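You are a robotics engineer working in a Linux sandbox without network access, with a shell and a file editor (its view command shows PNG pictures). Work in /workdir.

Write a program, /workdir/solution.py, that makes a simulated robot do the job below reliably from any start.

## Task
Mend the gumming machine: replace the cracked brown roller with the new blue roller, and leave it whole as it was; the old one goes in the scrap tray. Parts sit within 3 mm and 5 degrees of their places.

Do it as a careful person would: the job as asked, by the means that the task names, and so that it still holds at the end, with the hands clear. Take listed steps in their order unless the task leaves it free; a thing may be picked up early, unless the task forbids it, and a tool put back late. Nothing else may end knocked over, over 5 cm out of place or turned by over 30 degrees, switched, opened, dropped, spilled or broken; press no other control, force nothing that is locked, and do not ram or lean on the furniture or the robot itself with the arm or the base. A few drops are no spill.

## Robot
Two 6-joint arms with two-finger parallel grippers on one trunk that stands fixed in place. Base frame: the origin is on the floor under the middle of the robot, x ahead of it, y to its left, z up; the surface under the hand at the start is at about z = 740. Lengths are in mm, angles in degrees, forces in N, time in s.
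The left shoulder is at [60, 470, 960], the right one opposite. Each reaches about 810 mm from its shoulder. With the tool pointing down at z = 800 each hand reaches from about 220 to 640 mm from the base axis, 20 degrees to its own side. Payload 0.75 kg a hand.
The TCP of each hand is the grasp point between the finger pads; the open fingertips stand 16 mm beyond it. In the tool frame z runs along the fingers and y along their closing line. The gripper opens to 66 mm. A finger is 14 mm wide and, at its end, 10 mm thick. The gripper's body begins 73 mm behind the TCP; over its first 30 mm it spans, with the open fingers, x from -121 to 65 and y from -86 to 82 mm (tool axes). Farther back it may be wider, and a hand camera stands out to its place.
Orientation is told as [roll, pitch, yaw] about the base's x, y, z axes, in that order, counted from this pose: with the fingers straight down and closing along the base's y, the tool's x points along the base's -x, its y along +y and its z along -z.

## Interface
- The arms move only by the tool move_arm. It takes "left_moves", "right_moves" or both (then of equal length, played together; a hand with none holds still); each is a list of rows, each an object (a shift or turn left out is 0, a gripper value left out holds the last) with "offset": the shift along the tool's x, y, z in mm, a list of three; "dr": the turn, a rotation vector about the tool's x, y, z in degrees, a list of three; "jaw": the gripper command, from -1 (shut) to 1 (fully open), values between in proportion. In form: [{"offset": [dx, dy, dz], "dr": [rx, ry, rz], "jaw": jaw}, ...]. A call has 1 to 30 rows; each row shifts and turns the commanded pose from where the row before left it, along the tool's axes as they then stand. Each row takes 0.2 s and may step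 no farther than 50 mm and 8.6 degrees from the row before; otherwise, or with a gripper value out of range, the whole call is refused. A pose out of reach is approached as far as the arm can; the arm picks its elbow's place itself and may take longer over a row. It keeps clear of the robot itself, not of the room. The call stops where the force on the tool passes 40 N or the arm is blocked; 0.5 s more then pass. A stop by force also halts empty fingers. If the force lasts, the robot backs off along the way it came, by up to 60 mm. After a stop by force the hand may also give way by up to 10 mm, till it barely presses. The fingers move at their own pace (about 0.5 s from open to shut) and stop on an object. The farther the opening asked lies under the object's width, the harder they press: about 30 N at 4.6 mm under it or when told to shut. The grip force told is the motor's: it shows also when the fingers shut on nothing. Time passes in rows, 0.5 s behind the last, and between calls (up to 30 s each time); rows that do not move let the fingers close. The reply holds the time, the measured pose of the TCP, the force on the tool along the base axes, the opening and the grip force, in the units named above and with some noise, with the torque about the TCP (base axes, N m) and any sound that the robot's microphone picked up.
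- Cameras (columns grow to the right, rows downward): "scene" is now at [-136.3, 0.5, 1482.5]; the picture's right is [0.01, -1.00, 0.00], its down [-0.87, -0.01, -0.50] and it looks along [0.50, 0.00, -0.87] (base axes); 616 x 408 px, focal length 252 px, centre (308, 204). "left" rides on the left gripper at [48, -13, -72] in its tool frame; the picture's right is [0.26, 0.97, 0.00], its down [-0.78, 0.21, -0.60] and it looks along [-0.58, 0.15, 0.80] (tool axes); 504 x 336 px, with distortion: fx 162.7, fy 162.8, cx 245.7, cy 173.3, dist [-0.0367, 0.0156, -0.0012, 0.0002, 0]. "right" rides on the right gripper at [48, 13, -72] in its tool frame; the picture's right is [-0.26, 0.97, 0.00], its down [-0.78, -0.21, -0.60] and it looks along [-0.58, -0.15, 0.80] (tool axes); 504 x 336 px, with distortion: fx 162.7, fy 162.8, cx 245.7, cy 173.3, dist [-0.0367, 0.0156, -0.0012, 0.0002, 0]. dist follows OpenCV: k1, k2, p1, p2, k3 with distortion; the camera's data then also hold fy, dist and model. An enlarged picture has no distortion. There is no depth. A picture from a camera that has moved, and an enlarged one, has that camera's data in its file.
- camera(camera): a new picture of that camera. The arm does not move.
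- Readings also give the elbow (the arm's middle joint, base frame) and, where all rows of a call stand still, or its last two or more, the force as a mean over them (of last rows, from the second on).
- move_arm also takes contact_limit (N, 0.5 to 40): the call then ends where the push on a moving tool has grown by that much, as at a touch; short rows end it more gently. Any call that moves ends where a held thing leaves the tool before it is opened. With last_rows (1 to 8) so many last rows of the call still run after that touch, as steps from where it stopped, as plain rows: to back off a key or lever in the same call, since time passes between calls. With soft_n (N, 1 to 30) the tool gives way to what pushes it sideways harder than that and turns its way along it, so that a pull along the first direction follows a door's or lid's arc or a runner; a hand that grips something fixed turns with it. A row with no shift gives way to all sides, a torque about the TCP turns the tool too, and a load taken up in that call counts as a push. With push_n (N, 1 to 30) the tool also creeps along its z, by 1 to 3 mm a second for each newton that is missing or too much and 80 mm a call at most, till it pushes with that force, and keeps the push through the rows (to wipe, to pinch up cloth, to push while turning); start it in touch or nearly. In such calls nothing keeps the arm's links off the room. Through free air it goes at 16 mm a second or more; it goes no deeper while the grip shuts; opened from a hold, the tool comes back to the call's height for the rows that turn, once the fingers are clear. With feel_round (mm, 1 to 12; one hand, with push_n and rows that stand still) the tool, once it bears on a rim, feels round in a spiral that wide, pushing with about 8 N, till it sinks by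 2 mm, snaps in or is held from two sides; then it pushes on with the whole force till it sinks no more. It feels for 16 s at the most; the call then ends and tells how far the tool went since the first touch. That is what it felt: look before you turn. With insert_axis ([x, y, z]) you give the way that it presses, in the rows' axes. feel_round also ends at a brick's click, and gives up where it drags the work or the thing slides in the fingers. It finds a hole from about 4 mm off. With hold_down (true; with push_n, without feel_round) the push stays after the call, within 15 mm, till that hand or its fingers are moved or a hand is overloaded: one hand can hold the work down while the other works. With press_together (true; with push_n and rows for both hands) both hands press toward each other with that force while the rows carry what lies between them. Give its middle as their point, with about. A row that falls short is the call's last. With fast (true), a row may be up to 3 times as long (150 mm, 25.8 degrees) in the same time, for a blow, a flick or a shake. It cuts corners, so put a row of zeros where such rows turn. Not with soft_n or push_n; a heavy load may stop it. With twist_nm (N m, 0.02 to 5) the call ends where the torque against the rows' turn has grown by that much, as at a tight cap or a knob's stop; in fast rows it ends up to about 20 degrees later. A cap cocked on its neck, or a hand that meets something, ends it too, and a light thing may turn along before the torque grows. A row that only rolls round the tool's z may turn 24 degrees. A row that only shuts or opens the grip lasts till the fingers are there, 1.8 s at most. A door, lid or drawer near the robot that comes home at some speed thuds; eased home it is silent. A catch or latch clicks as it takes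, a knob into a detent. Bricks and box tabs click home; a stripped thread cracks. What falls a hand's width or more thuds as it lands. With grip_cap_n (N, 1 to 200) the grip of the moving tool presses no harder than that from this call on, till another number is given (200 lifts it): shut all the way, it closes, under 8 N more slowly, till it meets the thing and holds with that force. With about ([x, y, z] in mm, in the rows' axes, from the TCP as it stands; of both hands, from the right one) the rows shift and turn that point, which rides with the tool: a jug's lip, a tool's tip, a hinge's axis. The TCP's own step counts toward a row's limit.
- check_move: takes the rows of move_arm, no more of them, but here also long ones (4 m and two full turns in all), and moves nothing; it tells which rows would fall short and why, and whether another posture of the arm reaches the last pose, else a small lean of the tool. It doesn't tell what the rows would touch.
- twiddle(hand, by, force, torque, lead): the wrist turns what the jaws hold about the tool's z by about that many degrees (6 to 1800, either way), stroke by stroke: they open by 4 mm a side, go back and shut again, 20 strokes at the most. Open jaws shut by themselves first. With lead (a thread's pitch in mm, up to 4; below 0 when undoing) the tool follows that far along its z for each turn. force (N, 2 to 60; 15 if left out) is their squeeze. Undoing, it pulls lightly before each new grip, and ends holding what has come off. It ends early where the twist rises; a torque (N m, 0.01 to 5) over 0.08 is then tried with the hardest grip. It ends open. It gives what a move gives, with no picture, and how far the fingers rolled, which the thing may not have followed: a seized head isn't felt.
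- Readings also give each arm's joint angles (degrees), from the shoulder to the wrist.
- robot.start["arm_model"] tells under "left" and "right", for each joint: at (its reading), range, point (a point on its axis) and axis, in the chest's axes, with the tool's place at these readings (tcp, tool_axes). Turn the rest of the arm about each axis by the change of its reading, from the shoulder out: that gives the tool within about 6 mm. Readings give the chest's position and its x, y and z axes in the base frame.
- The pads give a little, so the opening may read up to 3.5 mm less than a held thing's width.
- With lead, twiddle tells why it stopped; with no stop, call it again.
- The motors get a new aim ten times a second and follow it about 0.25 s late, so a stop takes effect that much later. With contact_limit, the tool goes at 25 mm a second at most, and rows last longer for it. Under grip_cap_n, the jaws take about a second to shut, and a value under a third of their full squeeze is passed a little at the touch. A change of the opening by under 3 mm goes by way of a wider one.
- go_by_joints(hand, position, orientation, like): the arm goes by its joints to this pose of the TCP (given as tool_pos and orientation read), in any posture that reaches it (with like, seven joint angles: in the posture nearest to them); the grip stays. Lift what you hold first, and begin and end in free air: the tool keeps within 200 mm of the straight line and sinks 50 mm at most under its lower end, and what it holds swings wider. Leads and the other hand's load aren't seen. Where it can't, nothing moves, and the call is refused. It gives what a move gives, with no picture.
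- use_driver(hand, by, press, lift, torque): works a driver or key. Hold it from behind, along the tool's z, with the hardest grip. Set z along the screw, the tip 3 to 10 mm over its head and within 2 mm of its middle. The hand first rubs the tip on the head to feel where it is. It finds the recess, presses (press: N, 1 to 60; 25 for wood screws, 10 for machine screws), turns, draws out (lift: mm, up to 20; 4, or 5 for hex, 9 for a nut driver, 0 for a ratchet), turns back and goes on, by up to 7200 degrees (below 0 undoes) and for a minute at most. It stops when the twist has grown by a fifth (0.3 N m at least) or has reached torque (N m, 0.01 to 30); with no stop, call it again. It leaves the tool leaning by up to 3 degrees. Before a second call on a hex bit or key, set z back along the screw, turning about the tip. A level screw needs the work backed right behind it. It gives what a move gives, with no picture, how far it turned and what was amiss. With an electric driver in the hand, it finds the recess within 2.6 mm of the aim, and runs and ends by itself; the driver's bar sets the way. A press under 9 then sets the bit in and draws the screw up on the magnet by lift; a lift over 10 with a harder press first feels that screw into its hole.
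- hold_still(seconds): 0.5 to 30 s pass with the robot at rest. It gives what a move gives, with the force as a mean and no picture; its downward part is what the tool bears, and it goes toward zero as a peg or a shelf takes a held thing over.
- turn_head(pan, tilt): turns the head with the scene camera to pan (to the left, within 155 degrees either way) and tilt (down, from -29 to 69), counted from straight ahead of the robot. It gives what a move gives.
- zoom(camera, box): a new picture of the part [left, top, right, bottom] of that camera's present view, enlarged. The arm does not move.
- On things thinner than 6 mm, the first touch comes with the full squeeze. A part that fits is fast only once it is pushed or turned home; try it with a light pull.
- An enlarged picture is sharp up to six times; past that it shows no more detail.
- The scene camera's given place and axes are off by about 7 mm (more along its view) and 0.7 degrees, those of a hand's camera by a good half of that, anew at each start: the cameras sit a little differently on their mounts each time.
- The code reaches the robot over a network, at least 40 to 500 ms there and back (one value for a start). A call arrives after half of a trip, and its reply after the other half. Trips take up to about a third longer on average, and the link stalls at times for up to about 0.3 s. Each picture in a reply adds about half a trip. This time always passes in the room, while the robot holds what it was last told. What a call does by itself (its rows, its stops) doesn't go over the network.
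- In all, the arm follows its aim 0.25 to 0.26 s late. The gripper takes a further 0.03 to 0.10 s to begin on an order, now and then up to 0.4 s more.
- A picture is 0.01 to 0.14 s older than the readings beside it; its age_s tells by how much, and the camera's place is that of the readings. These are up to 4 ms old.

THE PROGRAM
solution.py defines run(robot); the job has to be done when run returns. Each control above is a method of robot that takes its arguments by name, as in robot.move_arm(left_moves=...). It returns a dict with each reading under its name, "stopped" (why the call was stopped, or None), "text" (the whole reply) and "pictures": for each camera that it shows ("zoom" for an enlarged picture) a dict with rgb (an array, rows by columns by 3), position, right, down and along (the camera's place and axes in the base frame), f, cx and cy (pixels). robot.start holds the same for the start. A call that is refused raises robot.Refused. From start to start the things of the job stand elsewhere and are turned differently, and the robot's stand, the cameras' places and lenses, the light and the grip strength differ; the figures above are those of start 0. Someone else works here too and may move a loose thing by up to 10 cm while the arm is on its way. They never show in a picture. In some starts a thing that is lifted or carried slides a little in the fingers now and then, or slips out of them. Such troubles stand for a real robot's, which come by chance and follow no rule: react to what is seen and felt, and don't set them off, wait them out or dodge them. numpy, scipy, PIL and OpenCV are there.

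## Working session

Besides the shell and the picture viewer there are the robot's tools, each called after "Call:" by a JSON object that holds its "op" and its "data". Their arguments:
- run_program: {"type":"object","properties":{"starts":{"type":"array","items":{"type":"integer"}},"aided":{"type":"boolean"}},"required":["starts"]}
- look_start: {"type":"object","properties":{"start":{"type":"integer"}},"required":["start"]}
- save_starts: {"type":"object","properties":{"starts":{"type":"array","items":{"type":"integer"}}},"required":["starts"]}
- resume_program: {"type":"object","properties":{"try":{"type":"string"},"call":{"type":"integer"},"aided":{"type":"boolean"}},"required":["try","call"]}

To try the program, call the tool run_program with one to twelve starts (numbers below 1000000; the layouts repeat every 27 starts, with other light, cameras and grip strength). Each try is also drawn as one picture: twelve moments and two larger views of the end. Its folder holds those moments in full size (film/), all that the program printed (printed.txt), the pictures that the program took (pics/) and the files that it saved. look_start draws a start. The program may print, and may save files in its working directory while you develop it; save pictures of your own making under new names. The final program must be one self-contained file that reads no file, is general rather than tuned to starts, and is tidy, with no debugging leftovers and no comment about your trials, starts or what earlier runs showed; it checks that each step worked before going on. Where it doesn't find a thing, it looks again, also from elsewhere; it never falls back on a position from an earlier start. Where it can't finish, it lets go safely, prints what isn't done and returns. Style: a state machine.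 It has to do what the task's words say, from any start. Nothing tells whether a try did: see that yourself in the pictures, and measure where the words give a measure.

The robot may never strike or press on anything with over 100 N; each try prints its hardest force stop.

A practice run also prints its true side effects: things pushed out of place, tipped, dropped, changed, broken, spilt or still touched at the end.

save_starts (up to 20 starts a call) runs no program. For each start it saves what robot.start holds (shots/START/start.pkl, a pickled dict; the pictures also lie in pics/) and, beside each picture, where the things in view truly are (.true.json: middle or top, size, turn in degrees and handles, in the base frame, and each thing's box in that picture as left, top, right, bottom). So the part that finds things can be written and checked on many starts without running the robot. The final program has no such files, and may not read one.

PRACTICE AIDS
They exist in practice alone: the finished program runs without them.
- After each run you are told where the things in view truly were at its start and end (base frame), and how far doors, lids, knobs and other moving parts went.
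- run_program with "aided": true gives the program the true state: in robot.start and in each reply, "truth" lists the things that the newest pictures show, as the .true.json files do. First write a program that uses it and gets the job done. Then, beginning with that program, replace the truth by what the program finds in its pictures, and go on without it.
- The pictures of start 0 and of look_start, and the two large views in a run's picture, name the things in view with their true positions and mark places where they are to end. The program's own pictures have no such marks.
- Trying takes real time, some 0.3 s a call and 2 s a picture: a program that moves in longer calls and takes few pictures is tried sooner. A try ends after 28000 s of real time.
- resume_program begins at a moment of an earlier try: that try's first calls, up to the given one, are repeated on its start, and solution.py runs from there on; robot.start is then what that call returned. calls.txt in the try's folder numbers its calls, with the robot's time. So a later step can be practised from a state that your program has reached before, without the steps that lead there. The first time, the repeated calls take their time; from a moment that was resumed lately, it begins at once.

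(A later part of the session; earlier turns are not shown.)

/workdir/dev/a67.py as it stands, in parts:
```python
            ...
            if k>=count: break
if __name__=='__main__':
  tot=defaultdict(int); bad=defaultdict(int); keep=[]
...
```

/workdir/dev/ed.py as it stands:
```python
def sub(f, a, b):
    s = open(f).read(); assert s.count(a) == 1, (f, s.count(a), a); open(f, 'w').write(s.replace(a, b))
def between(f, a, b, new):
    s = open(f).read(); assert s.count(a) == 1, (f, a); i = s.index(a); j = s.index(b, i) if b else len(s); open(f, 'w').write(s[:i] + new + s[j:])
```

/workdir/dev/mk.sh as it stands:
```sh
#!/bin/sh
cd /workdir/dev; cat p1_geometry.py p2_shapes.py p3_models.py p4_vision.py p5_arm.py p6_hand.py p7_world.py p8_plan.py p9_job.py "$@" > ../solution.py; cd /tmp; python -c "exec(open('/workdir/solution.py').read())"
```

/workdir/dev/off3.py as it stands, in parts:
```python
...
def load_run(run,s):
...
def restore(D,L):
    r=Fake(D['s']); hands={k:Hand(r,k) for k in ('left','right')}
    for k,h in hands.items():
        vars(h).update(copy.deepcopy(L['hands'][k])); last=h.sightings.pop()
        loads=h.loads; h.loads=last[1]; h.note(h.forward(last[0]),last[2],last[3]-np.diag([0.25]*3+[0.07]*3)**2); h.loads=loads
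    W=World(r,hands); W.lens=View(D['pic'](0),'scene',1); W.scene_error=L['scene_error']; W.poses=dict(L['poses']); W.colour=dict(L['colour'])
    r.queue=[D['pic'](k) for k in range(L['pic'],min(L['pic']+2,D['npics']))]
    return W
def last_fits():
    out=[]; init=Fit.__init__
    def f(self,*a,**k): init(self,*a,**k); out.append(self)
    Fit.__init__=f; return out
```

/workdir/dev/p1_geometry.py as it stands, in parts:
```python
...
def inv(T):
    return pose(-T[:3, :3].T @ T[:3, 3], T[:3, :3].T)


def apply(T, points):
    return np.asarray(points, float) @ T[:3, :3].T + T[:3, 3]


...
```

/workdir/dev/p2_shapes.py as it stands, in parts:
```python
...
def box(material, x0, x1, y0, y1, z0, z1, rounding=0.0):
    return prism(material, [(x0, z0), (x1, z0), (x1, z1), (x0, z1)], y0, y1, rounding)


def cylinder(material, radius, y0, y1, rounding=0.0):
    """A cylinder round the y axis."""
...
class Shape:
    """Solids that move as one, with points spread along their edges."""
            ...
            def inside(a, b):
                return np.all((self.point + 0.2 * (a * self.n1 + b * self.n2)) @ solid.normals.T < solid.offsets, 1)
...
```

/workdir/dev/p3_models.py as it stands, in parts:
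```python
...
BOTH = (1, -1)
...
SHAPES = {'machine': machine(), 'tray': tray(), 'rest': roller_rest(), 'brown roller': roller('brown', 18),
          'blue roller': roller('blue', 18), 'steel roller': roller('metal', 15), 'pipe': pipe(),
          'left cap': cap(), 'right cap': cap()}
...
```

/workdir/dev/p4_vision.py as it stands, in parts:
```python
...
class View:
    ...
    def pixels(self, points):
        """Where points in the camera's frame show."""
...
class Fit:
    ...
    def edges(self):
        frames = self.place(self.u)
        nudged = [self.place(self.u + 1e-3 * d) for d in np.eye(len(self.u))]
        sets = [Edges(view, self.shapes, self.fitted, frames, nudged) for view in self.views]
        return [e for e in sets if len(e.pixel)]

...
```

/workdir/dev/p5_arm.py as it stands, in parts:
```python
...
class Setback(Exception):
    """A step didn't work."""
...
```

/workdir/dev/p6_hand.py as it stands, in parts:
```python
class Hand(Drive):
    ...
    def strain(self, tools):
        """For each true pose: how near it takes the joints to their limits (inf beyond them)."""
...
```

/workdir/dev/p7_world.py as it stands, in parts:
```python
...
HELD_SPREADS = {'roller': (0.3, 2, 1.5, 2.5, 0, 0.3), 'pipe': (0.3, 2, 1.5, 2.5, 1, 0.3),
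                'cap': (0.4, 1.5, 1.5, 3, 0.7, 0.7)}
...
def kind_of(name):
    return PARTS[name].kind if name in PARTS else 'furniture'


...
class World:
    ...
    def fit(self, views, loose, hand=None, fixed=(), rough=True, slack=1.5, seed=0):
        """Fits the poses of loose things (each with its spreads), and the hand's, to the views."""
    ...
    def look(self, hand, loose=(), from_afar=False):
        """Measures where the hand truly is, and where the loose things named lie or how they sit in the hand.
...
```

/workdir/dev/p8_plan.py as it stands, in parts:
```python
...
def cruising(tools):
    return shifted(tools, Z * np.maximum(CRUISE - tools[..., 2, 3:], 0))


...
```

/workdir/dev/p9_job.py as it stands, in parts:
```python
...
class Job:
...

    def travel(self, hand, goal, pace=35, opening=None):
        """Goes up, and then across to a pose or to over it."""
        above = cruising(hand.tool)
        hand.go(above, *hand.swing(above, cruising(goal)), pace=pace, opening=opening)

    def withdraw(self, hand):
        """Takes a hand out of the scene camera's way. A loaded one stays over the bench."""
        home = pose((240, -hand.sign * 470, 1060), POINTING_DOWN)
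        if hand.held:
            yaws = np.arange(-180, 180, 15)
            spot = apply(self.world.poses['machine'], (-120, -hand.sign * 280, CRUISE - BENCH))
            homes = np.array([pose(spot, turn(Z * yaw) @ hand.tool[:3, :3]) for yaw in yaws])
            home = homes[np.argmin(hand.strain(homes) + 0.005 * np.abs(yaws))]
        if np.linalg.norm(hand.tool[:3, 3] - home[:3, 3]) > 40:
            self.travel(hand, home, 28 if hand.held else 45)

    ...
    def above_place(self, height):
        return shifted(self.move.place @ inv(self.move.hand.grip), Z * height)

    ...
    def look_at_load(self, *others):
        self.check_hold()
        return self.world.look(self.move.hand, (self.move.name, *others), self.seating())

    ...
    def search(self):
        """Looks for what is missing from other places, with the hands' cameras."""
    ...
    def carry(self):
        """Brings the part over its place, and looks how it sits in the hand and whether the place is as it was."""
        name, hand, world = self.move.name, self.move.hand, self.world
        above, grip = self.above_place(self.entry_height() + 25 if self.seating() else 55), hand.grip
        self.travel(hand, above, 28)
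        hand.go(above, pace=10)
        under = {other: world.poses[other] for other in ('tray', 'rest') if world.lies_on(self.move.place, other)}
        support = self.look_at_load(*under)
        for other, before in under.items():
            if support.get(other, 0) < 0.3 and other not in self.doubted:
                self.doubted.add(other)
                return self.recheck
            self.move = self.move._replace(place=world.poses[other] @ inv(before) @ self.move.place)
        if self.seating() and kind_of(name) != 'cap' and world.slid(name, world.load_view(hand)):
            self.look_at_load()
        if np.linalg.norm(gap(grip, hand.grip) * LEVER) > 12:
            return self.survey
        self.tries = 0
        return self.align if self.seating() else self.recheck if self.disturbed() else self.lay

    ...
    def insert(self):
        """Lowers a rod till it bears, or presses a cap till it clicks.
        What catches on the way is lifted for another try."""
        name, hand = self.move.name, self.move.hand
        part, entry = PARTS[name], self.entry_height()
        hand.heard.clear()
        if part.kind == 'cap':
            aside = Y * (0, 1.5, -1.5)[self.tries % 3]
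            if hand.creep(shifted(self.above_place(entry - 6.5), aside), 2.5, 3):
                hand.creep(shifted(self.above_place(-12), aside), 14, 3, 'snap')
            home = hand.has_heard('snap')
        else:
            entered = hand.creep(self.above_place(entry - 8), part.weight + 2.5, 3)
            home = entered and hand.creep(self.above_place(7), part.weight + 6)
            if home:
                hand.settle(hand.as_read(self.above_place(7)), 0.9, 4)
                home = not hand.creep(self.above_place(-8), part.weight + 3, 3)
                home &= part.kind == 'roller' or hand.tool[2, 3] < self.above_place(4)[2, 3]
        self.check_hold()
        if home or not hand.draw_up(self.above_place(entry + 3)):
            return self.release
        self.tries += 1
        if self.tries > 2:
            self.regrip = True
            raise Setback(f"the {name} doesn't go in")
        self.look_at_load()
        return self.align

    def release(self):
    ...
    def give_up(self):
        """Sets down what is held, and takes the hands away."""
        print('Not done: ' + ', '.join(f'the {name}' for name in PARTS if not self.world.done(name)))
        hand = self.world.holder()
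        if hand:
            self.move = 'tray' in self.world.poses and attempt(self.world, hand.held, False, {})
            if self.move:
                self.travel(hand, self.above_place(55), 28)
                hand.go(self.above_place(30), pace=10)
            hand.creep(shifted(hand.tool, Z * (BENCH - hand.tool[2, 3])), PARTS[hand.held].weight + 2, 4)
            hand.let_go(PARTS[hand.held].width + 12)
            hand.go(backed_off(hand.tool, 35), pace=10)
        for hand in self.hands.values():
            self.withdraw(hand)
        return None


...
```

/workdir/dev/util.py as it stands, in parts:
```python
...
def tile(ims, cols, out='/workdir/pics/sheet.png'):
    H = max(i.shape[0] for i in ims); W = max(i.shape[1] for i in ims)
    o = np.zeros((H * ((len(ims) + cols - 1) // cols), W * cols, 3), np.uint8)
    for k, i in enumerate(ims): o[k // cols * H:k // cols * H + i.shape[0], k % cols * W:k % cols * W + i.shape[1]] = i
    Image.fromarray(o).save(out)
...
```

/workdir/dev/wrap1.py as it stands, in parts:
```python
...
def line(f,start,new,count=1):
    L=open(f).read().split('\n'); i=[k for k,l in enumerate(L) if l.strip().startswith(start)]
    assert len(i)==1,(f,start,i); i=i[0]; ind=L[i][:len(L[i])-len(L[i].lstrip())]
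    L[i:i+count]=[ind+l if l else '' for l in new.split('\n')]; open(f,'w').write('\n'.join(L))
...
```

```bash
cd /workdir/dev; cat > a74.py <<'PY'
exec(open('off4.py').read())
import sys
F=last_fits()
def cases():
    for f in sorted(glob.glob('/workdir/runs/02[5-8]_start*/log.txt')):
        run,s=re.search(r'(\d+)_start(\d+)',f).groups(); run,s=int(run),int(s)
        txt=open(f).read().split('\n'); tilt={}
        for l in txt:
            m=re.match(r'(\d+)   fit \[\d+, \d+\] pipe',l)
            if m:
                t=re.search(r'tilt (\d+)/(\d+)',l); tilt[int(m[1])]=(int(t[1]),int(t[2])) if t else (0,0)
        yield run,s,tilt
part=int(sys.argv[1])
for i,(run,s,tilt) in enumerate(cases()):
    if i%2!=part or not tilt: continue
    try: D=load_run(run,s)
    except Exception as e: continue
    Ls=[L for L in D['looks'] if L['afar'] and 'pipe' in L['loose']]
    for L in Ls[:2]:
        out=[]
        for sp in (1,3,6):
            HELD_SPREADS['pipe']=(0.3,2,1.5,2.5,sp,0.3)
            W=restore(D,L); h=W.hands[L['side']]; del F[:]
            sup=W.look(h,L['loose'],True); T=inv(W.poses['machine'])@W.poses['pipe']
            f=F[-1]; sd=np.sqrt(np.linalg.inv(f.information)[10,10])*sp
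            out.append('%5.1f±%.1f (%.2f)'%(np.degrees(np.arcsin(T[0,2])),sd,sup.get('pipe',0)))
        print(run,s,L['n'],L['state'],L['side'],'true',tilt.get(L['n']+2),' '.join(out),flush=True)
PY
(timeout 550 python a74.py 0 > /tmp/a0.txt 2>&1 &) ; timeout 550 python a74.py 1 > /tmp/a1.txt 2>&1; sleep 5; cat /tmp/a0.txt /tmp/a1.txt
```

```text
25 109 412 carry left true (0, 1)   0.0±0.9 (0.76)   0.4±1.6 (0.76)   2.9±2.0 (0.76)
25 109 420 align left true (0, 0)   0.1±0.9 (0.75)   0.0±1.8 (0.75)   0.6±1.8 (0.76)
25 111 405 carry right true (0, 1)  -0.1±0.9 (0.81)  -1.3±1.9 (0.82)   1.7±1.8 (0.82)
25 111 415 align right true (0, 1)   0.2±0.9 (0.80)  -2.8±1.1 (0.82)  -3.2±1.1 (0.82)
25 113 406 carry right true (1, 1)   0.8±0.9 (0.69)  -1.2±1.4 (0.70)  -2.3±1.4 (0.70)
25 113 416 align right true (0, 0)  -0.4±0.9 (0.77)  -4.1±1.0 (0.79)  -4.6±1.0 (0.79)
25 115 776 carry right true (0, 0)   0.1±0.9 (0.80)  -3.8±1.1 (0.84)  -4.6±1.1 (0.83)
25 115 780 align right true (0, 0)  -0.0±0.9 (0.78)  -3.3±1.3 (0.82)  -4.3±1.1 (0.81)
25 117 428 carry right true (0, 0)   0.2±0.9 (0.83)  -0.6±1.8 (0.84)  -4.1±1.2 (0.85)
25 117 438 align right true (0, 0)  -0.1±0.9 (0.80)  -2.3±1.5 (0.83)  -4.3±1.2 (0.82)
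25 125 422 carry left true (1, 4)  -0.4±0.8 (0.81)  -0.9±1.1 (0.81)  -1.0±1.2 (0.81)
25 125 432 align left true (0, 4)  -0.5±0.7 (0.84)  -0.5±1.1 (0.84)  -0.5±1.1 (0.84)
26 119 432 carry right true (0, 0)  -0.1±0.9 (0.76)  -2.5±1.5 (0.84)   1.0±1.9 (0.81)
26 119 442 align right true (0, 0)  -0.3±0.9 (0.79)  -3.4±1.1 (0.81)  -4.1±1.1 (0.81)
26 121 460 carry right true (0, 1)   0.1±0.9 (0.77)  -3.0±1.5 (0.80)   2.9±2.6 (0.78)
26 121 465 align right true (0, 0)  -0.1±0.9 (0.76)  -2.7±1.5 (0.80)  -4.0±1.3 (0.80)
26 135 486 carry right true (0, 5)  -0.3±0.8 (0.82)  -0.3±1.2 (0.82)  -0.2±1.3 (0.82)
26 135 494 align right true (0, 6)   0.3±0.8 (0.84)   0.5±1.3 (0.83)   0.7±1.4 (0.83)
27 113 414 carry right true (0, 0)   0.5±0.9 (0.66)  -1.7±1.4 (0.71)  -3.9±1.4 (0.72)
27 113 419 align right true (0, 1)  -0.3±0.9 (0.77)  -4.5±1.1 (0.81)  -5.2±1.0 (0.80)
27 126 421 carry right true (0, 1)  -0.2±1.0 (0.77)  -0.7±2.3 (0.78)  -4.3±1.4 (0.82)
27 126 431 align right true (0, 0)  -0.1±1.0 (0.79)  -1.6±2.0 (0.80)  -3.3±1.7 (0.80)
27 138 400 carry right true (0, 1)  -0.2±0.9 (0.83)  -0.9±1.8 (0.83)  -3.3±1.5 (0.85)
27 138 406 align right true (0, 0)  -0.3±0.9 (0.81)  -3.1±1.3 (0.82)  -4.2±1.2 (0.81)
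27 140 415 carry right true (1, 7)   0.9±0.8 (0.78)   1.6±1.1 (0.79)   1.9±1.2 (0.78)
27 140 425 align right true (0, 6)   0.0±0.8 (0.79)   0.4±1.1 (0.80)   0.5±1.2 (0.79)
27 142 432 carry right true (0, 9)  -0.0±0.9 (0.78)   3.1±1.2 (0.81)   8.2±1.6 (0.78)
27 142 437 align right true (0, 9)   0.1±0.9 (0.78)   3.3±1.1 (0.82)   7.2±1.6 (0.80)
27 144 422 carry right true (0, 1)   0.0±0.9 (0.81)  -3.2±1.2 (0.83)  -4.0±1.1 (0.82)
27 144 432 align right true (0, 1)   0.0±0.9 (0.81)  -2.6±1.2 (0.81)  -3.3±1.2 (0.81)
28 146 475 carry right true (0, 1)   0.2±0.9 (0.79)  -0.8±1.8 (0.79)   0.6±1.8 (0.80)
28 146 482 align right true (0, 0)   0.3±0.9 (0.78)  -0.9±1.9 (0.78)  -0.8±2.0 (0.78)
28 148 446 carry right true (0, 1)   0.2±0.9 (0.81)  -0.1±1.7 (0.81)  -3.6±1.3 (0.84)
28 148 456 align right true (0, 0)  -0.2±0.9 (0.79)  -2.7±1.4 (0.82)  -4.0±1.2 (0.81)
28 150 391 carry right true (0, 0)  -0.1±0.9 (0.81)  -0.5±1.5 (0.81)   0.1±1.6 (0.81)
28 150 395 align right true (0, 0)  -0.1±0.9 (0.76)  -0.8±1.3 (0.77)   0.2±1.6 (0.75)
28 152 409 carry left true (0, 5)  -0.2±0.9 (0.76)  -0.9±2.0 (0.77)  -8.3±1.1 (0.81)
28 152 419 align left true (0, 5)  -0.0±0.9 (0.77)  -1.4±2.0 (0.77)  -8.1±1.2 (0.82)
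28 154 429 carry right true (0, 176)   0.4±0.9 (0.80)  -4.0±1.0 (0.85)  -4.8±1.0 (0.85)
28 154 439 align right true (0, 176)   0.1±0.9 (0.83)  -3.5±1.3 (0.87)   0.0±2.0 (0.84)
28 163 442 carry left true (0, 0)  -0.0±0.9 (0.83)  -3.2±1.2 (0.85)  -4.0±1.1 (0.85)
25 110 431 carry right true (0, 1)   0.2±0.9 (0.75)   0.6±1.8 (0.75)   1.7±2.1 (0.75)
25 110 436 align right true (0, 1)   0.3±0.9 (0.73)  -0.1±2.1 (0.73)   0.7±1.9 (0.73)
25 112 462 carry right true (0, 0)  -0.3±0.9 (0.79)  -1.1±1.9 (0.81)   3.2±2.2 (0.79)
25 112 466 align right true (0, 0)  -0.4±0.9 (0.76)  -3.3±1.2 (0.79)  -4.0±1.2 (0.79)
25 114 447 carry left true (0, 1)  -0.0±0.9 (0.78)  -0.4±1.9 (0.78)  -0.0±1.8 (0.78)
25 114 457 align left true (0, 0)  -0.5±0.9 (0.79)  -1.0±1.7 (0.79)  -1.7±1.8 (0.80)
25 116 407 carry left true (0, 0)  -0.4±0.9 (0.79)  -1.4±1.8 (0.80)   4.6±2.3 (0.76)
25 116 416 align left true (0, 1)   0.1±0.9 (0.80)  -2.0±1.4 (0.81)  -1.2±2.0 (0.81)
25 118 400 carry right true (0, 1)   0.5±0.9 (0.73)  -2.2±1.3 (0.75)  -2.9±1.2 (0.75)
25 118 409 align right true (0, 1)   0.2±0.9 (0.76)  -2.8±1.3 (0.79)  -3.8±1.2 (0.78)
25 98 411 carry left true (0, 0)   0.0±0.9 (0.80)  -3.3±1.2 (0.82)  -4.3±1.2 (0.81)
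25 98 417 align left true (0, 0)  -0.5±0.9 (0.78)  -3.4±1.2 (0.81)  -4.4±1.1 (0.80)
26 115 526 carry right true (0, 0)   0.0±0.9 (0.82)  -3.7±1.1 (0.83)  -4.5±1.1 (0.83)
26 115 530 align right true (0, 0)  -0.3±0.9 (0.78)  -2.6±1.4 (0.81)  -3.7±1.2 (0.81)
26 120 447 carry right true (0, 0)  -0.1±0.9 (0.77)  -3.4±1.2 (0.80)  -4.2±1.1 (0.80)
26 120 456 align right true (0, 0)  -0.5±0.9 (0.78)  -3.7±1.2 (0.81)  -4.6±1.2 (0.81)
26 122 397 carry right true (0, 0)  -0.1±0.9 (0.80)  -1.4±1.9 (0.82)   4.6±2.3 (0.79)
26 122 403 align right true (0, 0)  -0.1±0.9 (0.79)  -2.8±1.4 (0.82)   0.8±1.7 (0.79)
26 124 430 carry right true (0, 0)   0.1±0.9 (0.74)  -3.4±1.3 (0.78)  -4.3±1.2 (0.78)
26 124 435 align right true (0, 0)  -0.2±0.9 (0.74)  -3.8±1.2 (0.80)  -4.6±1.2 (0.79)
26 127 436 carry right true (0, 5)  -0.0±0.7 (0.79)   0.1±1.1 (0.79)   0.1±1.1 (0.79)
26 127 446 align right true (0, 6)   0.4±0.8 (0.81)   0.8±1.1 (0.82)   5.6±1.6 (0.80)
26 136 406 carry left true (0, 1)   0.1±0.9 (0.81)  -3.4±1.1 (0.83)  -3.9±1.0 (0.82)
26 136 412 align left true (0, 0)  -0.4±0.9 (0.80)  -3.6±1.1 (0.82)  -4.1±1.1 (0.81)
27 123 461 carry right true (0, 1)  -0.8±0.9 (0.82)  -0.4±2.3 (0.81)   0.6±1.9 (0.83)
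27 123 467 align right true (0, 0)   0.2±0.9 (0.82)   0.5±2.0 (0.82)   1.3±1.7 (0.84)
27 137 431 carry right true (0, 0)  -0.2±0.9 (0.77)  -0.1±2.0 (0.78)   5.0±2.8 (0.77)
27 137 436 align right true (0, 0)   0.3±0.9 (0.77)  -3.2±1.2 (0.81)  -3.8±1.2 (0.81)
27 139 449 carry right true (0, 0)   0.1±0.9 (0.79)  -1.2±1.9 (0.80)   5.7±2.2 (0.76)
27 139 456 align right true (0, 0)  -0.1±0.9 (0.77)  -3.5±1.2 (0.80)  -4.3±1.1 (0.80)
27 141 422 carry left true (0, 1)   0.1±0.9 (0.81)  -0.2±1.5 (0.81)   4.0±2.3 (0.77)
27 141 432 align left true (0, 0)   0.2±0.9 (0.81)  -2.1±1.5 (0.84)  -0.1±1.8 (0.81)
27 143 409 carry left true (0, 0)   0.4±0.9 (0.81)  -0.5±1.8 (0.80)  -4.4±1.3 (0.82)
27 143 419 align left true (0, 1)  -0.3±0.9 (0.80)  -1.2±1.7 (0.80)  -2.0±1.8 (0.81)
27 145 427 carry right true (0, 0)  -0.2±0.9 (0.72)  -1.7±1.6 (0.76)  -2.1±1.8 (0.73)
27 145 437 align right true (0, 0)  -0.2±0.9 (0.78)  -3.9±1.2 (0.81)  -4.5±1.1 (0.81)
28 149 428 carry right true (0, 1)   0.2±0.9 (0.79)  -3.0±1.3 (0.82)   0.6±2.6 (0.79)
28 149 432 align right true (0, 0)  -0.1±0.9 (0.78)  -0.3±2.2 (0.78)   0.4±2.7 (0.78)
28 151 420 carry right true (0, 1)  -0.1±0.9 (0.83)  -3.1±1.5 (0.86)  -4.4±1.2 (0.85)
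28 151 424 align right true (0, 0)   0.1±0.9 (0.81)  -0.7±1.8 (0.82)  -4.1±1.3 (0.82)
28 153 449 carry right true (0, 1)  -0.0±1.0 (0.79)  -2.2±1.9 (0.82)   0.2±3.1 (0.79)
28 153 453 align right true (0, 0)   0.0±1.0 (0.77)  -0.6±2.3 (0.78)  -4.7±1.5 (0.82)
```

```bash
cd /workdir/dev; cat > a75.py <<'PY'
exec(open('off4.py').read())
import sys
from util import tile
F=last_fits()
def draw(fit,scale=3):
    ims=[]; sets=fit.edges()
    for v in fit.views:
        im=cv2.resize(np.clip(v.rgb*[200,185,165],0,255).astype(np.uint8),None,fx=scale,fy=scale,interpolation=cv2.INTER_CUBIC); raw=im.copy()
        for e in sets:
            if e.view is v:
                for p,r,o in zip(e.pixel,e.span,e.owner):
                    if o!='pipe': continue
                    a,b=((p-.25*r+.5)*scale-.5)*16,((p+.25*r+.5)*scale-.5)*16
                    cv2.line(im,tuple(a.astype(int)),tuple(b.astype(int)),(255,0,255),1,cv2.LINE_AA,4)
        for end in (1,-1):
            c=v.pixels(apply(inv(fit.frames[v.camera])@fit.frames['pipe'],np.array([[0,end*102.,0]])))[0]
            if v.inside(c[None])[0]:
                x,y=(c*scale).astype(int); h=130
                for I in (raw,im): ims.append(cv2.resize(cv2.copyMakeBorder(I,h,h,h,h,0)[y:y+2*h,x:x+2*h],(330,330)))
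    return ims
if __name__=='__main__':
    ims=[]
    for run,s in [(26,115),(26,120)]:
        D=load_run(run,s); L=[L for L in D['looks'] if L['afar'] and 'pipe' in L['loose']][1]
        W=restore(D,L); h=W.hands[L['side']]; W.look(h,L['loose'],True); ims+=draw(F[-1]); print(len(ims))
    tile(ims,4)
PY
python a75.py
```

```text
6
12
```

View /workdir/pics/sheet.png

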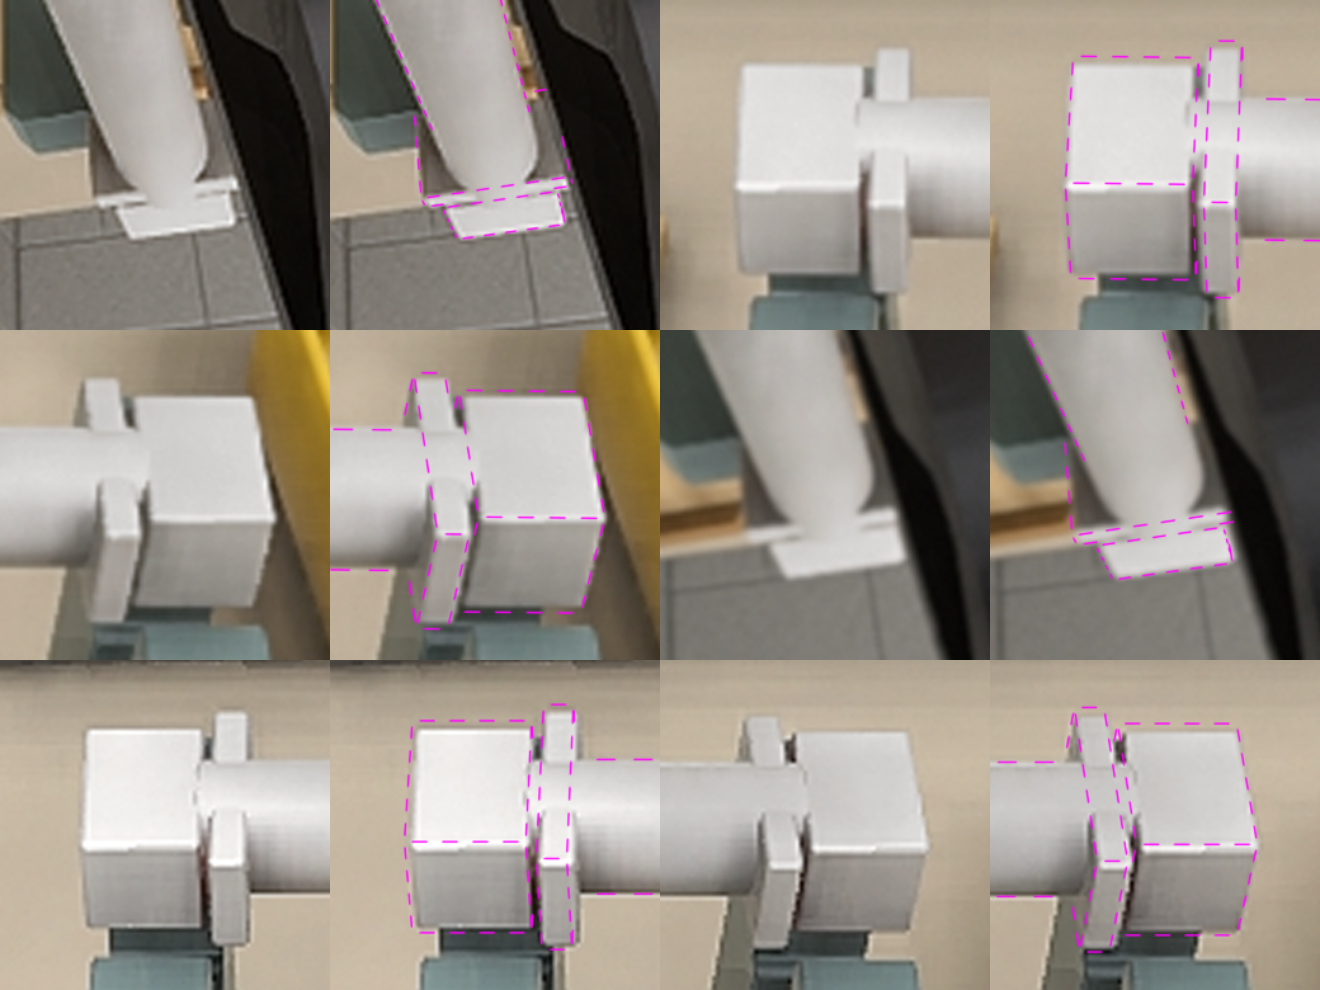

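```bash
cd /workdir/dev; cat p2_shapes.py; sed -n 60,150p p4_vision.py
```

```text
# ---------------------------------------------------------------- shapes

class Solid:
    """A convex piece of one material: its bounding planes, and its edges as
    (end, end, rounding, normal of one face, normal of the other, faces meet in a visible crease)."""

    def __init__(self, material, normals, offsets, edges, corners):
        self.material, self.edges, self.corners = material, edges, np.array(corners, float)
        self.normals, self.offsets = np.array(normals, float), np.array(offsets, float)


def loft(material, low, high, rounding=0.0):
    """The convex solid between two outlines with the same number of corners."""
    low, high = np.array(low, float), np.array(high, float)
    count, middle = len(low), (low.mean(0) + high.mean(0)) / 2
    anchors = np.vstack([low, low[0], high[0]])
    normals = unit(np.vstack([np.cross(np.roll(low, -1, 0) - low, high - low),
                              *[np.cross(ring[1] - ring[0], ring[2] - ring[1]) for ring in (low, high)]]))
    normals *= np.sign(np.sum(normals * (anchors - middle), 1, keepdims=True))
    offsets = np.sum(normals * anchors, 1)

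    def corner(side, end):
        faces = [(side - 1) % count, side % count, count + end]
        return np.linalg.solve(normals[faces], offsets[faces] - rounding)

    edges = []
    for i in range(count):
        edges.append((corner(i, 0), corner(i, 1), rounding, normals[i], normals[(i - 1) % count], True))
        edges += [(corner(i, end), corner(i + 1, end), rounding, normals[i], normals[count + end], True)
                  for end in (0, 1)]
    if rounding:
        bevels = unit([edge[3] + edge[4] for edge in edges])
        normals = [*normals, *bevels]
        offsets = [*offsets, *(np.sum(bevels * [edge[0] for edge in edges], 1) + rounding)]
    return Solid(material, normals, offsets, edges, [*low, *high])


def prism(material, outline, y0, y1, rounding=0.0):
    """A convex outline in x and z, drawn out along y."""
    return loft(material, *[[(x, y, z) for x, z in outline] for y in (y0, y1)], rounding)


def box(material, x0, x1, y0, y1, z0, z1, rounding=0.0):
    return prism(material, [(x0, z0), (x1, z0), (x1, z1), (x0, z1)], y0, y1, rounding)


def cylinder(material, radius, y0, y1, rounding=0.0):
    """A cylinder round the y axis."""
    y0, y1 = sorted((y0, y1))
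    angles = np.arange(16) * np.pi / 8
    spokes = np.c_[np.cos(angles), 0 * angles, np.sin(angles)]
    edges = [(Y * (y0 + 2), Y * (y1 - 2), radius, side * Y, 0 * Y, False) for side in (1, -1)]
    for a, b in zip(spokes, np.roll(spokes, -1, 0)):
        reach = (radius - rounding) * 1.015
        for y, face in ((y0 + rounding, -Y), (y1 - rounding, Y)):
            edges.append((a * reach + Y * y, b * reach + Y * y, rounding, unit(a + b), face, False))
    return Solid(material, [*spokes, -Y, Y], [*[radius * 0.985] * 16, -y0, y1], edges,
                 [*(spokes * radius + Y * y0), *(spokes * radius + Y * y1)])


class Shape:
    """Solids that move as one, with points spread along their edges."""

    def __init__(self, solids, spacing=5.0):
        self.solids = solids
        self.corners = np.vstack([s.corners for s in solids])
        rows, self.material = [], []
        for solid in solids:
            for a, b, rounding, n1, n2, crease in solid.edges:
                length = np.linalg.norm(b - a)
                count = int(np.ceil(length / spacing))
                for t in (np.arange(count) + 0.5) / count:
                    rows.append([*(a + t * (b - a)), *unit(b - a), *n1, *n2, rounding, length / count, crease])
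                    self.material.append(solid.material)
        rows = np.array(rows).reshape(-1, 15)
        self.point, self.tangent, self.n1, self.n2 = np.split(rows[:, :12], 4, 1)
        self.rounding, self.length, self.crease = rows[:, 12], rows[:, 13], rows[:, 14] > 0
        self.material = np.array(self.material)
        self.seam = np.zeros(len(rows), bool)
        for solid in solids:
            def inside(a, b):
                return np.all((self.point + 0.2 * (a * self.n1 + b * self.n2)) @ solid.normals.T < solid.offsets, 1)
            flush = (inside(1, -1) | inside(-1, 1)) & ~inside(1, 1)
            self.seam |= (self.material == solid.material) & self.crease & flush

    def outline(self, eye):
        """Edge points as they show from the eye: which ones, where, their outward direction, and
        whether they lie on the solid's outline (else on a crease)."""
        sight = eye - self.point
        round_ = ~self.n2.any(1)
        across = unit(np.cross(self.tangent, sight))
        toward = sight - self.tangent * np.sum(sight * self.tangent, 1, keepdims=True)
        front1, front2 = np.sum(self.n1 * sight, 1) > 0, np.sum(self.n2 * sight, 1) > 0
        rim = round_ | (front1 != front2)
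        side = np.where(round_, self.n1[:, 1], np.sum(across * (self.n1 + self.n2), 1))
        across *= np.where(side < 0, -1, 1)[:, None]
        sine = np.minimum(self.rounding / np.linalg.norm(toward, axis=1), 0.99)[:, None]
        bulge = np.where(rim[:, None], across * np.sqrt(1 - sine ** 2) + unit(toward) * sine, unit(self.n1 + self.n2))
        shown = np.flatnonzero((rim | (front1 & front2 & self.crease)) & ~self.seam)
        return shown, (self.point + bulge * self.rounding[:, None])[shown], across[shown], rim[shown]

    def hits(self, eye, rays):
        """For each ray from the eye: how far along it the shape is met (inf if not), and the material there."""
        nearest, material = np.full(len(rays), np.inf), np.full(len(rays), '', 'U8')
        for solid in self.solids:
            rate = rays @ solid.normals.T
            rate[np.abs(rate) < 1e-9] = 1e-9
            t = (solid.offsets - solid.normals @ eye) / rate
            enter, leave = np.where(rate < 0, t, -np.inf).max(1), np.where(rate > 0, t, np.inf).min(1)
            met = (enter < leave) & (enter > 0) & (enter < nearest)
            nearest[met], material[met] = enter[met], solid.material
        return nearest, material
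        depth = np.maximum(points[..., 2], 1.0)
        x, y = points[..., 0] / depth, points[..., 1] / depth
        if np.any(self.dist):
            k1, k2, p1, p2 = self.dist[:4]
            r2 = np.minimum(x * x + y * y, 4.0)
            gain = 1 + k1 * r2 + k2 * r2 * r2
            x, y = x * gain + 2 * p1 * x * y + p2 * (r2 + 2 * x * x), y * gain + p1 * (r2 + 2 * y * y) + 2 * p2 * x * y
        return np.stack([x, y], -1) * self.f + self.centre

    def inside(self, pixels, margin=3):
        return np.all((pixels >= margin) & (pixels <= self.size - 1 - margin), -1)


def sample(image, pixels):
    """The image's values at an array of pixel places."""
    spots = pixels.reshape(-1, 2).astype(np.float32)
    padded = np.zeros((-(-len(spots) // 1024) * 1024, 2), np.float32)
    padded[:len(spots)] = spots
    values = cv2.remap(image, padded.reshape(-1, 1024, 2), None, cv2.INTER_LINEAR, borderMode=cv2.BORDER_REPLICATE)
    return values.reshape(len(padded), -1)[:len(spots)].reshape(pixels.shape[:-1] + image.shape[2:])


# ---------------------------------------------------------------- fitting models to pictures

COLOURED = ('red', 'blue', 'green', 'yellow', 'brass', 'wood', 'brown', 'black')


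class Edges:
    """The edge points of some shapes that a view should show, and how they move with a fit's unknowns."""

    def __init__(self, view, shapes, fitted, frames, nudged):
        self.view = view
        to_camera = inv(frames[view.camera])
        found = []
        for name in fitted:
            shape, T = shapes[name], to_camera @ frames[name]
            index, point, outward, rim = shape.outline(inv(T)[:3, 3])
            place = apply(T, point)
            keep = (place[:, 2] > 15) & view.inside(view.pixels(place))
            index, point, place = index[keep], point[keep], place[keep]
            rates = [(apply(inv(other[view.camera]) @ other[name], point) - place) / 1e-3 for other in nudged]
            found.append((place, outward[keep] @ T[:3, :3].T, shape.tangent[index] @ T[:3, :3].T, rim[keep],
                          shape.material[index], shape.length[index], np.full(len(index), name, 'U16'),
                          np.stack(rates, -1)))
        place, outward, tangent, rim, material, length, owner, rate = map(np.concatenate, zip(*found))
        aside = outward * np.maximum(place[:, 2:] / view.f[0], 0.8)
        rays = np.vstack([place - aside, place + aside])
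        reach, seen = np.full(len(rays), np.inf), np.full(len(rays), '', 'U8')
        for name, shape in shapes.items():
            T = inv(frames[name]) @ frames[view.camera]
            t, what = shape.hits(T[:3, 3], rays @ T[:3, :3].T)
            seen = np.where(t < reach, what, seen)
            reach = np.minimum(t, reach)
        ahead = ((1 - reach) * np.linalg.norm(rays, axis=1)).reshape(2, -1)
        within, beyond = seen.reshape(2, -1)
        keep = (within == material) & (ahead[0] < 7) & (ahead[1] < 3)
        keep &= ~(rim & (beyond == material) & (ahead[1] > -4))
        pixel = view.pixels(place)
        span = (view.pixels(place + 0.1 * tangent) - pixel) * 10 * length[:, None]
        keep &= np.linalg.norm(span, axis=1) > 0.7
        normal = unit(span) @ [[0, 1], [-1, 0]]
        normal *= np.where(np.sum((view.pixels(place + 0.1 * outward) - pixel) * normal, 1) < 0, -1, 1)[:, None]
        self.place, self.rate, self.pixel = place[keep], rate[keep], pixel[keep]
        self.normal, self.span = normal[keep], span[keep]
        self.material, self.beyond, self.owner = material[keep], beyond[keep], owner[keep]
        self.weight = np.clip(np.linalg.norm(self.span, axis=1) / 6, 0.2, 1)
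        self.contrasted = (self.material != self.beyond) & np.isin(self.material, (*COLOURED, 'white'))
        moved = view.pixels(self.place[:, None] + 1e-3 * self.rate.transpose(0, 2, 1)) - self.pixel[:, None]
        self.slope = np.einsum('nkc,nc->nk', moved, self.normal) / 1e-3

    def rough_scores(self, changes, blur):
        """For each change of the unknowns: how well coloured outlines meet the picture, blurred by so many pixels."""
        scores = np.zeros(len(changes))
        for material in set(self.material[self.contrasted]):
            index = np.flatnonzero(self.contrasted & (self.material == material))
            index = index[::-(-len(index) // 150)]
            share = self.weight[self.contrasted & (self.material == material)].sum() ** 0.5
            pixel = self.view.pixels(self.place[index] + np.einsum('nck,pk->pnc', self.rate[index], changes))
            chance = cv2.GaussianBlur(likeness(material, self.view.rgb).astype(np.float32), (0, 0), blur * 0.6)
            aside = self.normal[index] * blur
            gain = (sample(chance, pixel - aside) - sample(chance, pixel + aside)) * self.view.inside(pixel, 0)
            scores += gain @ self.weight[index] * share / self.weight[index].sum()
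        return scores

    def evidence(self, reach):
        """Offsets along each point's normal, in pixels, and how much like its edge the picture looks at each."""
        pitch = np.maximum(reach / 20, 0.5)[:, None]
        offsets = np.arange(-26, 27) * pitch
        line = self.pixel[:, None] + offsets[..., None] * self.normal[:, None]
        span = self.span * np.minimum(1, 12 / np.linalg.norm(self.span, axis=1, keepdims=True))
        colour = sum(sample(self.view.rgb, line + share * span[:, None]) for share in (-0.4, -0.2, 0, 0.2, 0.4)) / 5
```

```bash
cd /workdir/dev; cat > a76.py <<'PY'
exec(open('off4.py').read())
import sys
F=last_fits()
def mk(r,r2,w=11,fl=14):
    solids = [cylinder('white', 9, -91.5, 91.5)]
    for end in BOTH:
        solids += [box('white', -fl, fl, end * 91.5, end * 95.5, -9, 9,r2), box('white', -w, w, end * 97, end * 113, -9, 9,r)]
    return Shape(solids)
CASES=[(25,113,0),(25,115,0),(26,119,0),(27,144,0),(25,98,0),(26,136,0),(27,141,0),(28,153,0),(25,125,4),(26,135,6),(27,140,6),(27,142,9),(28,152,-5),(26,127,6)]
Ds=[load_run(r,s) for r,s,t in CASES]
print([c[2] for c in CASES])
for v in eval(sys.argv[1]):
    SHAPES['pipe']=mk(*v); out=[]; sups=[]; pos=[]
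    HELD_SPREADS['pipe']=(0.3,2,1.5,2.5,4,0.3)
    for D in Ds:
        L=[L for L in D['looks'] if L['afar'] and 'pipe' in L['loose']][1]
        W=restore(D,L); h=W.hands[L['side']]; del F[:]
        sup=W.look(h,L['loose'],True); T=inv(W.poses['machine'])@W.poses['pipe']
        out.append('%5.1f'%np.degrees(np.arcsin(T[0,2]))); sups.append(sup['pipe']); pos.append(T[:3,3])
    print(v,' '.join(out),'sup %.3f'%np.mean(sups),np.mean(pos,0).round(2).tolist(),flush=True)
PY
(timeout 550 python a76.py "[(0,0),(1.0,1.0),(1.9,1.5),(1.5,1.0)]" > /tmp/a0.txt 2>&1 &) ; timeout 550 python a76.py "[(0.6,0.6),(1.4,1.4),(2.4,1.5),(1.0,1.0,10.7,13.7)]" > /tmp/a1.txt 2>&1; sleep 8; cat /tmp/a0.txt /tmp/a1.txt
```

```text
[0, 0, 0, 0, 0, 0, 0, 0, 4, 6, 6, 9, -5, 6]
(0, 0)  -4.4  -3.9  -3.8  -3.0  -3.9  -3.9  -0.1  -4.0  -0.5   0.6   0.5   3.6  -4.0   0.9 sup 0.809 [-0.15, 0.24, 141.35]
(1.0, 1.0)  -4.2  -3.0  -4.0  -2.6  -4.2  -3.9  -2.8  -3.2  -0.7   0.7   0.3   3.5  -2.0   0.8 sup 0.824 [-0.21, 0.19, 141.45]
(1.9, 1.5)  -3.7  -0.4  -3.8  -2.4  -3.7  -3.6  -2.4  -2.2  -0.6   0.6   0.2   3.5  -0.7   0.7 sup 0.845 [-0.25, 0.13, 141.48]
(1.5, 1.0)  -4.0  -3.3  -4.0  -2.4  -3.8  -3.8  -2.7  -3.2  -0.6   0.8   0.3   3.6  -2.0   0.8 sup 0.833 [-0.23, 0.15, 141.47]
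[0, 0, 0, 0, 0, 0, 0, 0, 4, 6, 6, 9, -5, 6]
(0.6, 0.6)  -4.3  -3.4  -3.8  -2.7  -4.3  -3.9  -3.0  -3.6  -0.7   0.8   0.4   3.6  -2.8   0.9 sup 0.821 [-0.18, 0.21, 141.41]
(1.4, 1.4)  -4.1  -2.8  -4.0  -2.7  -3.6  -3.8  -2.3  -2.7  -0.7   0.6   0.2   3.4  -1.3   0.7 sup 0.828 [-0.24, 0.14, 141.47]
(2.4, 1.5)  -3.6   0.2  -2.2  -2.1  -3.0  -3.4  -2.7  -1.9  -0.5   0.6   0.2   3.7  -1.5   0.8 sup 0.841 [-0.26, 0.09, 141.48]
(1.0, 1.0, 10.7, 13.7)  -4.7   0.3  -4.6  -2.7  -0.8  -4.3  -3.1  -1.5  -1.4   0.1  -0.4   2.7  -1.5   0.1 sup 0.822 [-0.22, 0.18, 141.44]
```

```bash
cd /workdir/dev; for f in p6_hand p7_world p8_plan p9_job; do cp $f.py ../backup/${f}_c11.py; done; python - <<'PY'
from ed import sub
f='p9_job.py'
sub(f,'''    def travel(self, hand, goal, pace=35, opening=None):
        """Goes up, and then across to a pose or to over it."""
        above = cruising(hand.tool)
''','''    def travel(self, hand, goal, opening=None):
        """Goes up, and then across to a pose or to over it. A roller goes slowly, so as not to roll far if it falls."""
        above, pace = cruising(hand.tool), {'roller': 11, 'pipe': 22, 'cap': 22}[kind_of(hand.held)] if hand.held else 38
''')
sub(f,"self.travel(hand, home, 28 if hand.held else 45)","self.travel(hand, home)")
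sub(f,"self.travel(hand, above, 28)","self.travel(hand, above)")
sub(f,"self.travel(hand, self.above_place(55), 28)","self.travel(hand, self.above_place(55))")
sub(f,'''        self.tries += 1
        if self.tries > 2:
            self.regrip = True
            raise Setback(f"the {name} doesn't go in")
        self.look_at_load()
        return self.align
''','''        self.tries += 1
        self.look_at_load()
        if self.tries > 2 or np.isinf(hand.strain(self.above_place(entry))):
            self.regrip = True
            raise Setback(f"the {name} doesn't go in as it is held")
        return self.align
''')
sub(f,'''        above, pace = cruising(hand.tool), {'roller': 11, 'pipe': 22, 'cap': 22}[kind_of(hand.held)] if hand.held else 38
''','''        above, pace = cruising(hand.tool), 38 if not hand.held else 11 if kind_of(hand.held) == 'roller' else 24
''')
PY
grep -n "travel(" p9_job.py; ./mk.sh; python lint.py; cat p1_geometry.py; sed -n 1,60p p4_vision.py
```

```text
34:    def travel(self, hand, goal, opening=None):
48:            self.travel(hand, home)
102:                    self.travel(hand, hand.within_reach(world.poses['machine'] @ station, 570), opening=66)
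141:                    self.travel(hand, hand.within_reach(world.poses['machine'] @ station, 570))
182:        self.travel(hand, backed_off(planned @ hold, 70), opening=max(self.move.opening, LOOKING_WIDTH))
231:        self.travel(hand, above)
347:                self.travel(hand, self.above_place(55))
no docstring: ['place']
"""Mends the gumming machine.

The keeper caps, the gum pipe and the steel roller are taken out and laid aside, the brown roller goes into the
scrap tray, and then the blue roller, the steel roller, the pipe and the caps go in.

Things are found by fitting models of them to the pictures (Fit, World). The same fits show where the hands truly
are, which the motors tell only roughly (Hand). Before each move a hand, a grip and a place are chosen that keep
clear of everything else (Planner). The state machine that does the job is at the end (Job).
"""

import itertools
from collections import defaultdict, namedtuple

import cv2
import numpy as np
from scipy import linalg, ndimage
from scipy.spatial.transform import Rotation

X, Y, Z = np.eye(3)


# ---------------------------------------------------------------- poses (4 x 4 matrices, mm and degrees)

def unit(v):
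    v = np.asarray(v, float)
    return v / np.maximum(np.linalg.norm(v, axis=-1, keepdims=True), 1e-12)


def turn(vector):
    """The rotation matrix for a rotation vector."""
    return cv2.Rodrigues(np.radians(np.asarray(vector, float)))[0]


def rotvec(R):
    """The rotation vector of a rotation matrix or of a pose."""
    return Rotation.from_matrix(R[:3, :3]).as_rotvec(degrees=True)


def pose(p=(0, 0, 0), R=np.eye(3)):
    T = np.eye(4)
    T[:3, :3], T[:3, 3] = R, p
    return T


def step(x):
    """The pose for three shifts and a rotation vector."""
    return pose(x[:3], turn(x[3:6]))


def unstep(T):
    return np.r_[T[:3, 3], rotvec(T)]


def inv(T):
    return pose(-T[:3, :3].T @ T[:3, 3], T[:3, :3].T)


def apply(T, points):
    return np.asarray(points, float) @ T[:3, :3].T + T[:3, 3]


def shifted(T, shift):
    T = T.copy()
    T[..., :3, 3] += shift
    return T


def gap(A, B):
    """The shift and the turn from one pose to another, in the base's axes."""
    return np.r_[B[:3, 3] - A[:3, 3], rotvec(B[:3, :3] @ A[:3, :3].T)]


def bridged(A, change):
    """The pose that lies a gap away from another."""
    return pose(A[:3, 3] + change[:3], turn(change[3:6]) @ A[:3, :3])


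def flat(x, y, z, yaw):
    """The pose of a thing that lies level."""
    return pose((x, y, z), turn(Z * yaw))


def yaw_of(T):
    """The heading of a thing whose length lies along its y."""
    return float(np.degrees(np.arctan2(-T[0, 1], T[1, 1])))


def wrap(angle, period=360):
    return (angle + period / 2) % period - period / 2


# ---------------------------------------------------------------- pictures

def ramp(value, zero, one):
    return np.clip((value - zero) / (one - zero), 0, 1)


def tones(rgb):
    """Redness, yellowness and log brightness of colours that are given relative to the bench's."""
    log = np.log(np.maximum(rgb, 0) + 0.03)
    return log[..., 0] - log[..., 1], log[..., 1] - log[..., 2], log.mean(-1)


def likeness(material, rgb):
    """How well colours (relative to the bench's) suit a material, from 0 to 1."""
    red, yellow, light = tones(rgb)
    lit = ramp(light, -1.7, -1.35)
    if material == 'red':
        return ramp(red, 0.35, 0.7) * ramp(yellow, 0.6, 0.4)
    if material == 'blue':
        return ramp(red, -0.2, -0.4) * ramp(yellow, -0.3, -0.5) * ramp(light, -2.2, -1.9)
    if material == 'green':
        return ramp(red, -0.085, -0.16) * ramp(yellow, -0.42, -0.3) * lit
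    if material == 'yellow':
        return ramp(yellow, 0.5, 0.9) * ramp(light, -1.3, -1.0)
    if material == 'brass':
        return ramp(yellow, 0.2, 0.5) * ramp(red, 0.7, 0.5)
    if material == 'wood':
        return ramp(yellow, 0.08, 0.18) * ramp(yellow, 0.7, 0.5) * ramp(red, 0.5, 0.35) * lit
    if material == 'brown':
        return ramp(red + yellow, 0.0, 0.2) * ramp(light, -0.35, -0.6) * ramp(red, 0.7, 0.5) * ramp(yellow, 0.9, 0.7)
    if material == 'black':
        return ramp(light, -0.95, -1.3) * ramp(np.hypot(red + 0.05, yellow + 0.1), 0.3, 0.18)
    pale = ramp(np.hypot(red + 0.04, yellow + 0.06), 0.3, 0.15)
    if material == 'white':
        return pale * ramp(red + yellow, 0.02, -0.13) * ramp(red, -0.19, -0.13) * ramp(light, -1.3, -0.9)
    return pale * lit


class View:
    """A picture with its lens, its colours taken relative to the bench's."""

    def __init__(self, picture, camera, bench):
        self.camera = camera
        rgb = picture['rgb'] / np.asarray(bench)
        blue = rgb[..., 2]
        white = ramp(rgb.min(2), 0.9, 1.0) * ramp(blue / rgb.max(2).clip(0.1), 0.85, 0.95)
        glare = (white * ramp(blue, 1.1, 1.25))[..., None]
        self.rgb = ((1 - glare) * rgb + glare * rgb[..., 2:] * (0.84, 0.9, 1)).astype(np.float32)
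        self.size = np.array(self.rgb.shape[1::-1])
        self.f = np.array([picture['f'], picture.get('fy', picture['f'])])
        self.centre = np.array([picture['cx'], picture['cy']]) - 0.5
        self.dist = picture.get('dist', np.zeros(5))
        u, _, vt = np.linalg.svd(np.c_[picture['right'], picture['down'], picture['along']])
        self.told = pose(picture['position'], u @ vt)

    def pixels(self, points):
        """Where points in the camera's frame show."""
        depth = np.maximum(points[..., 2], 1.0)
```

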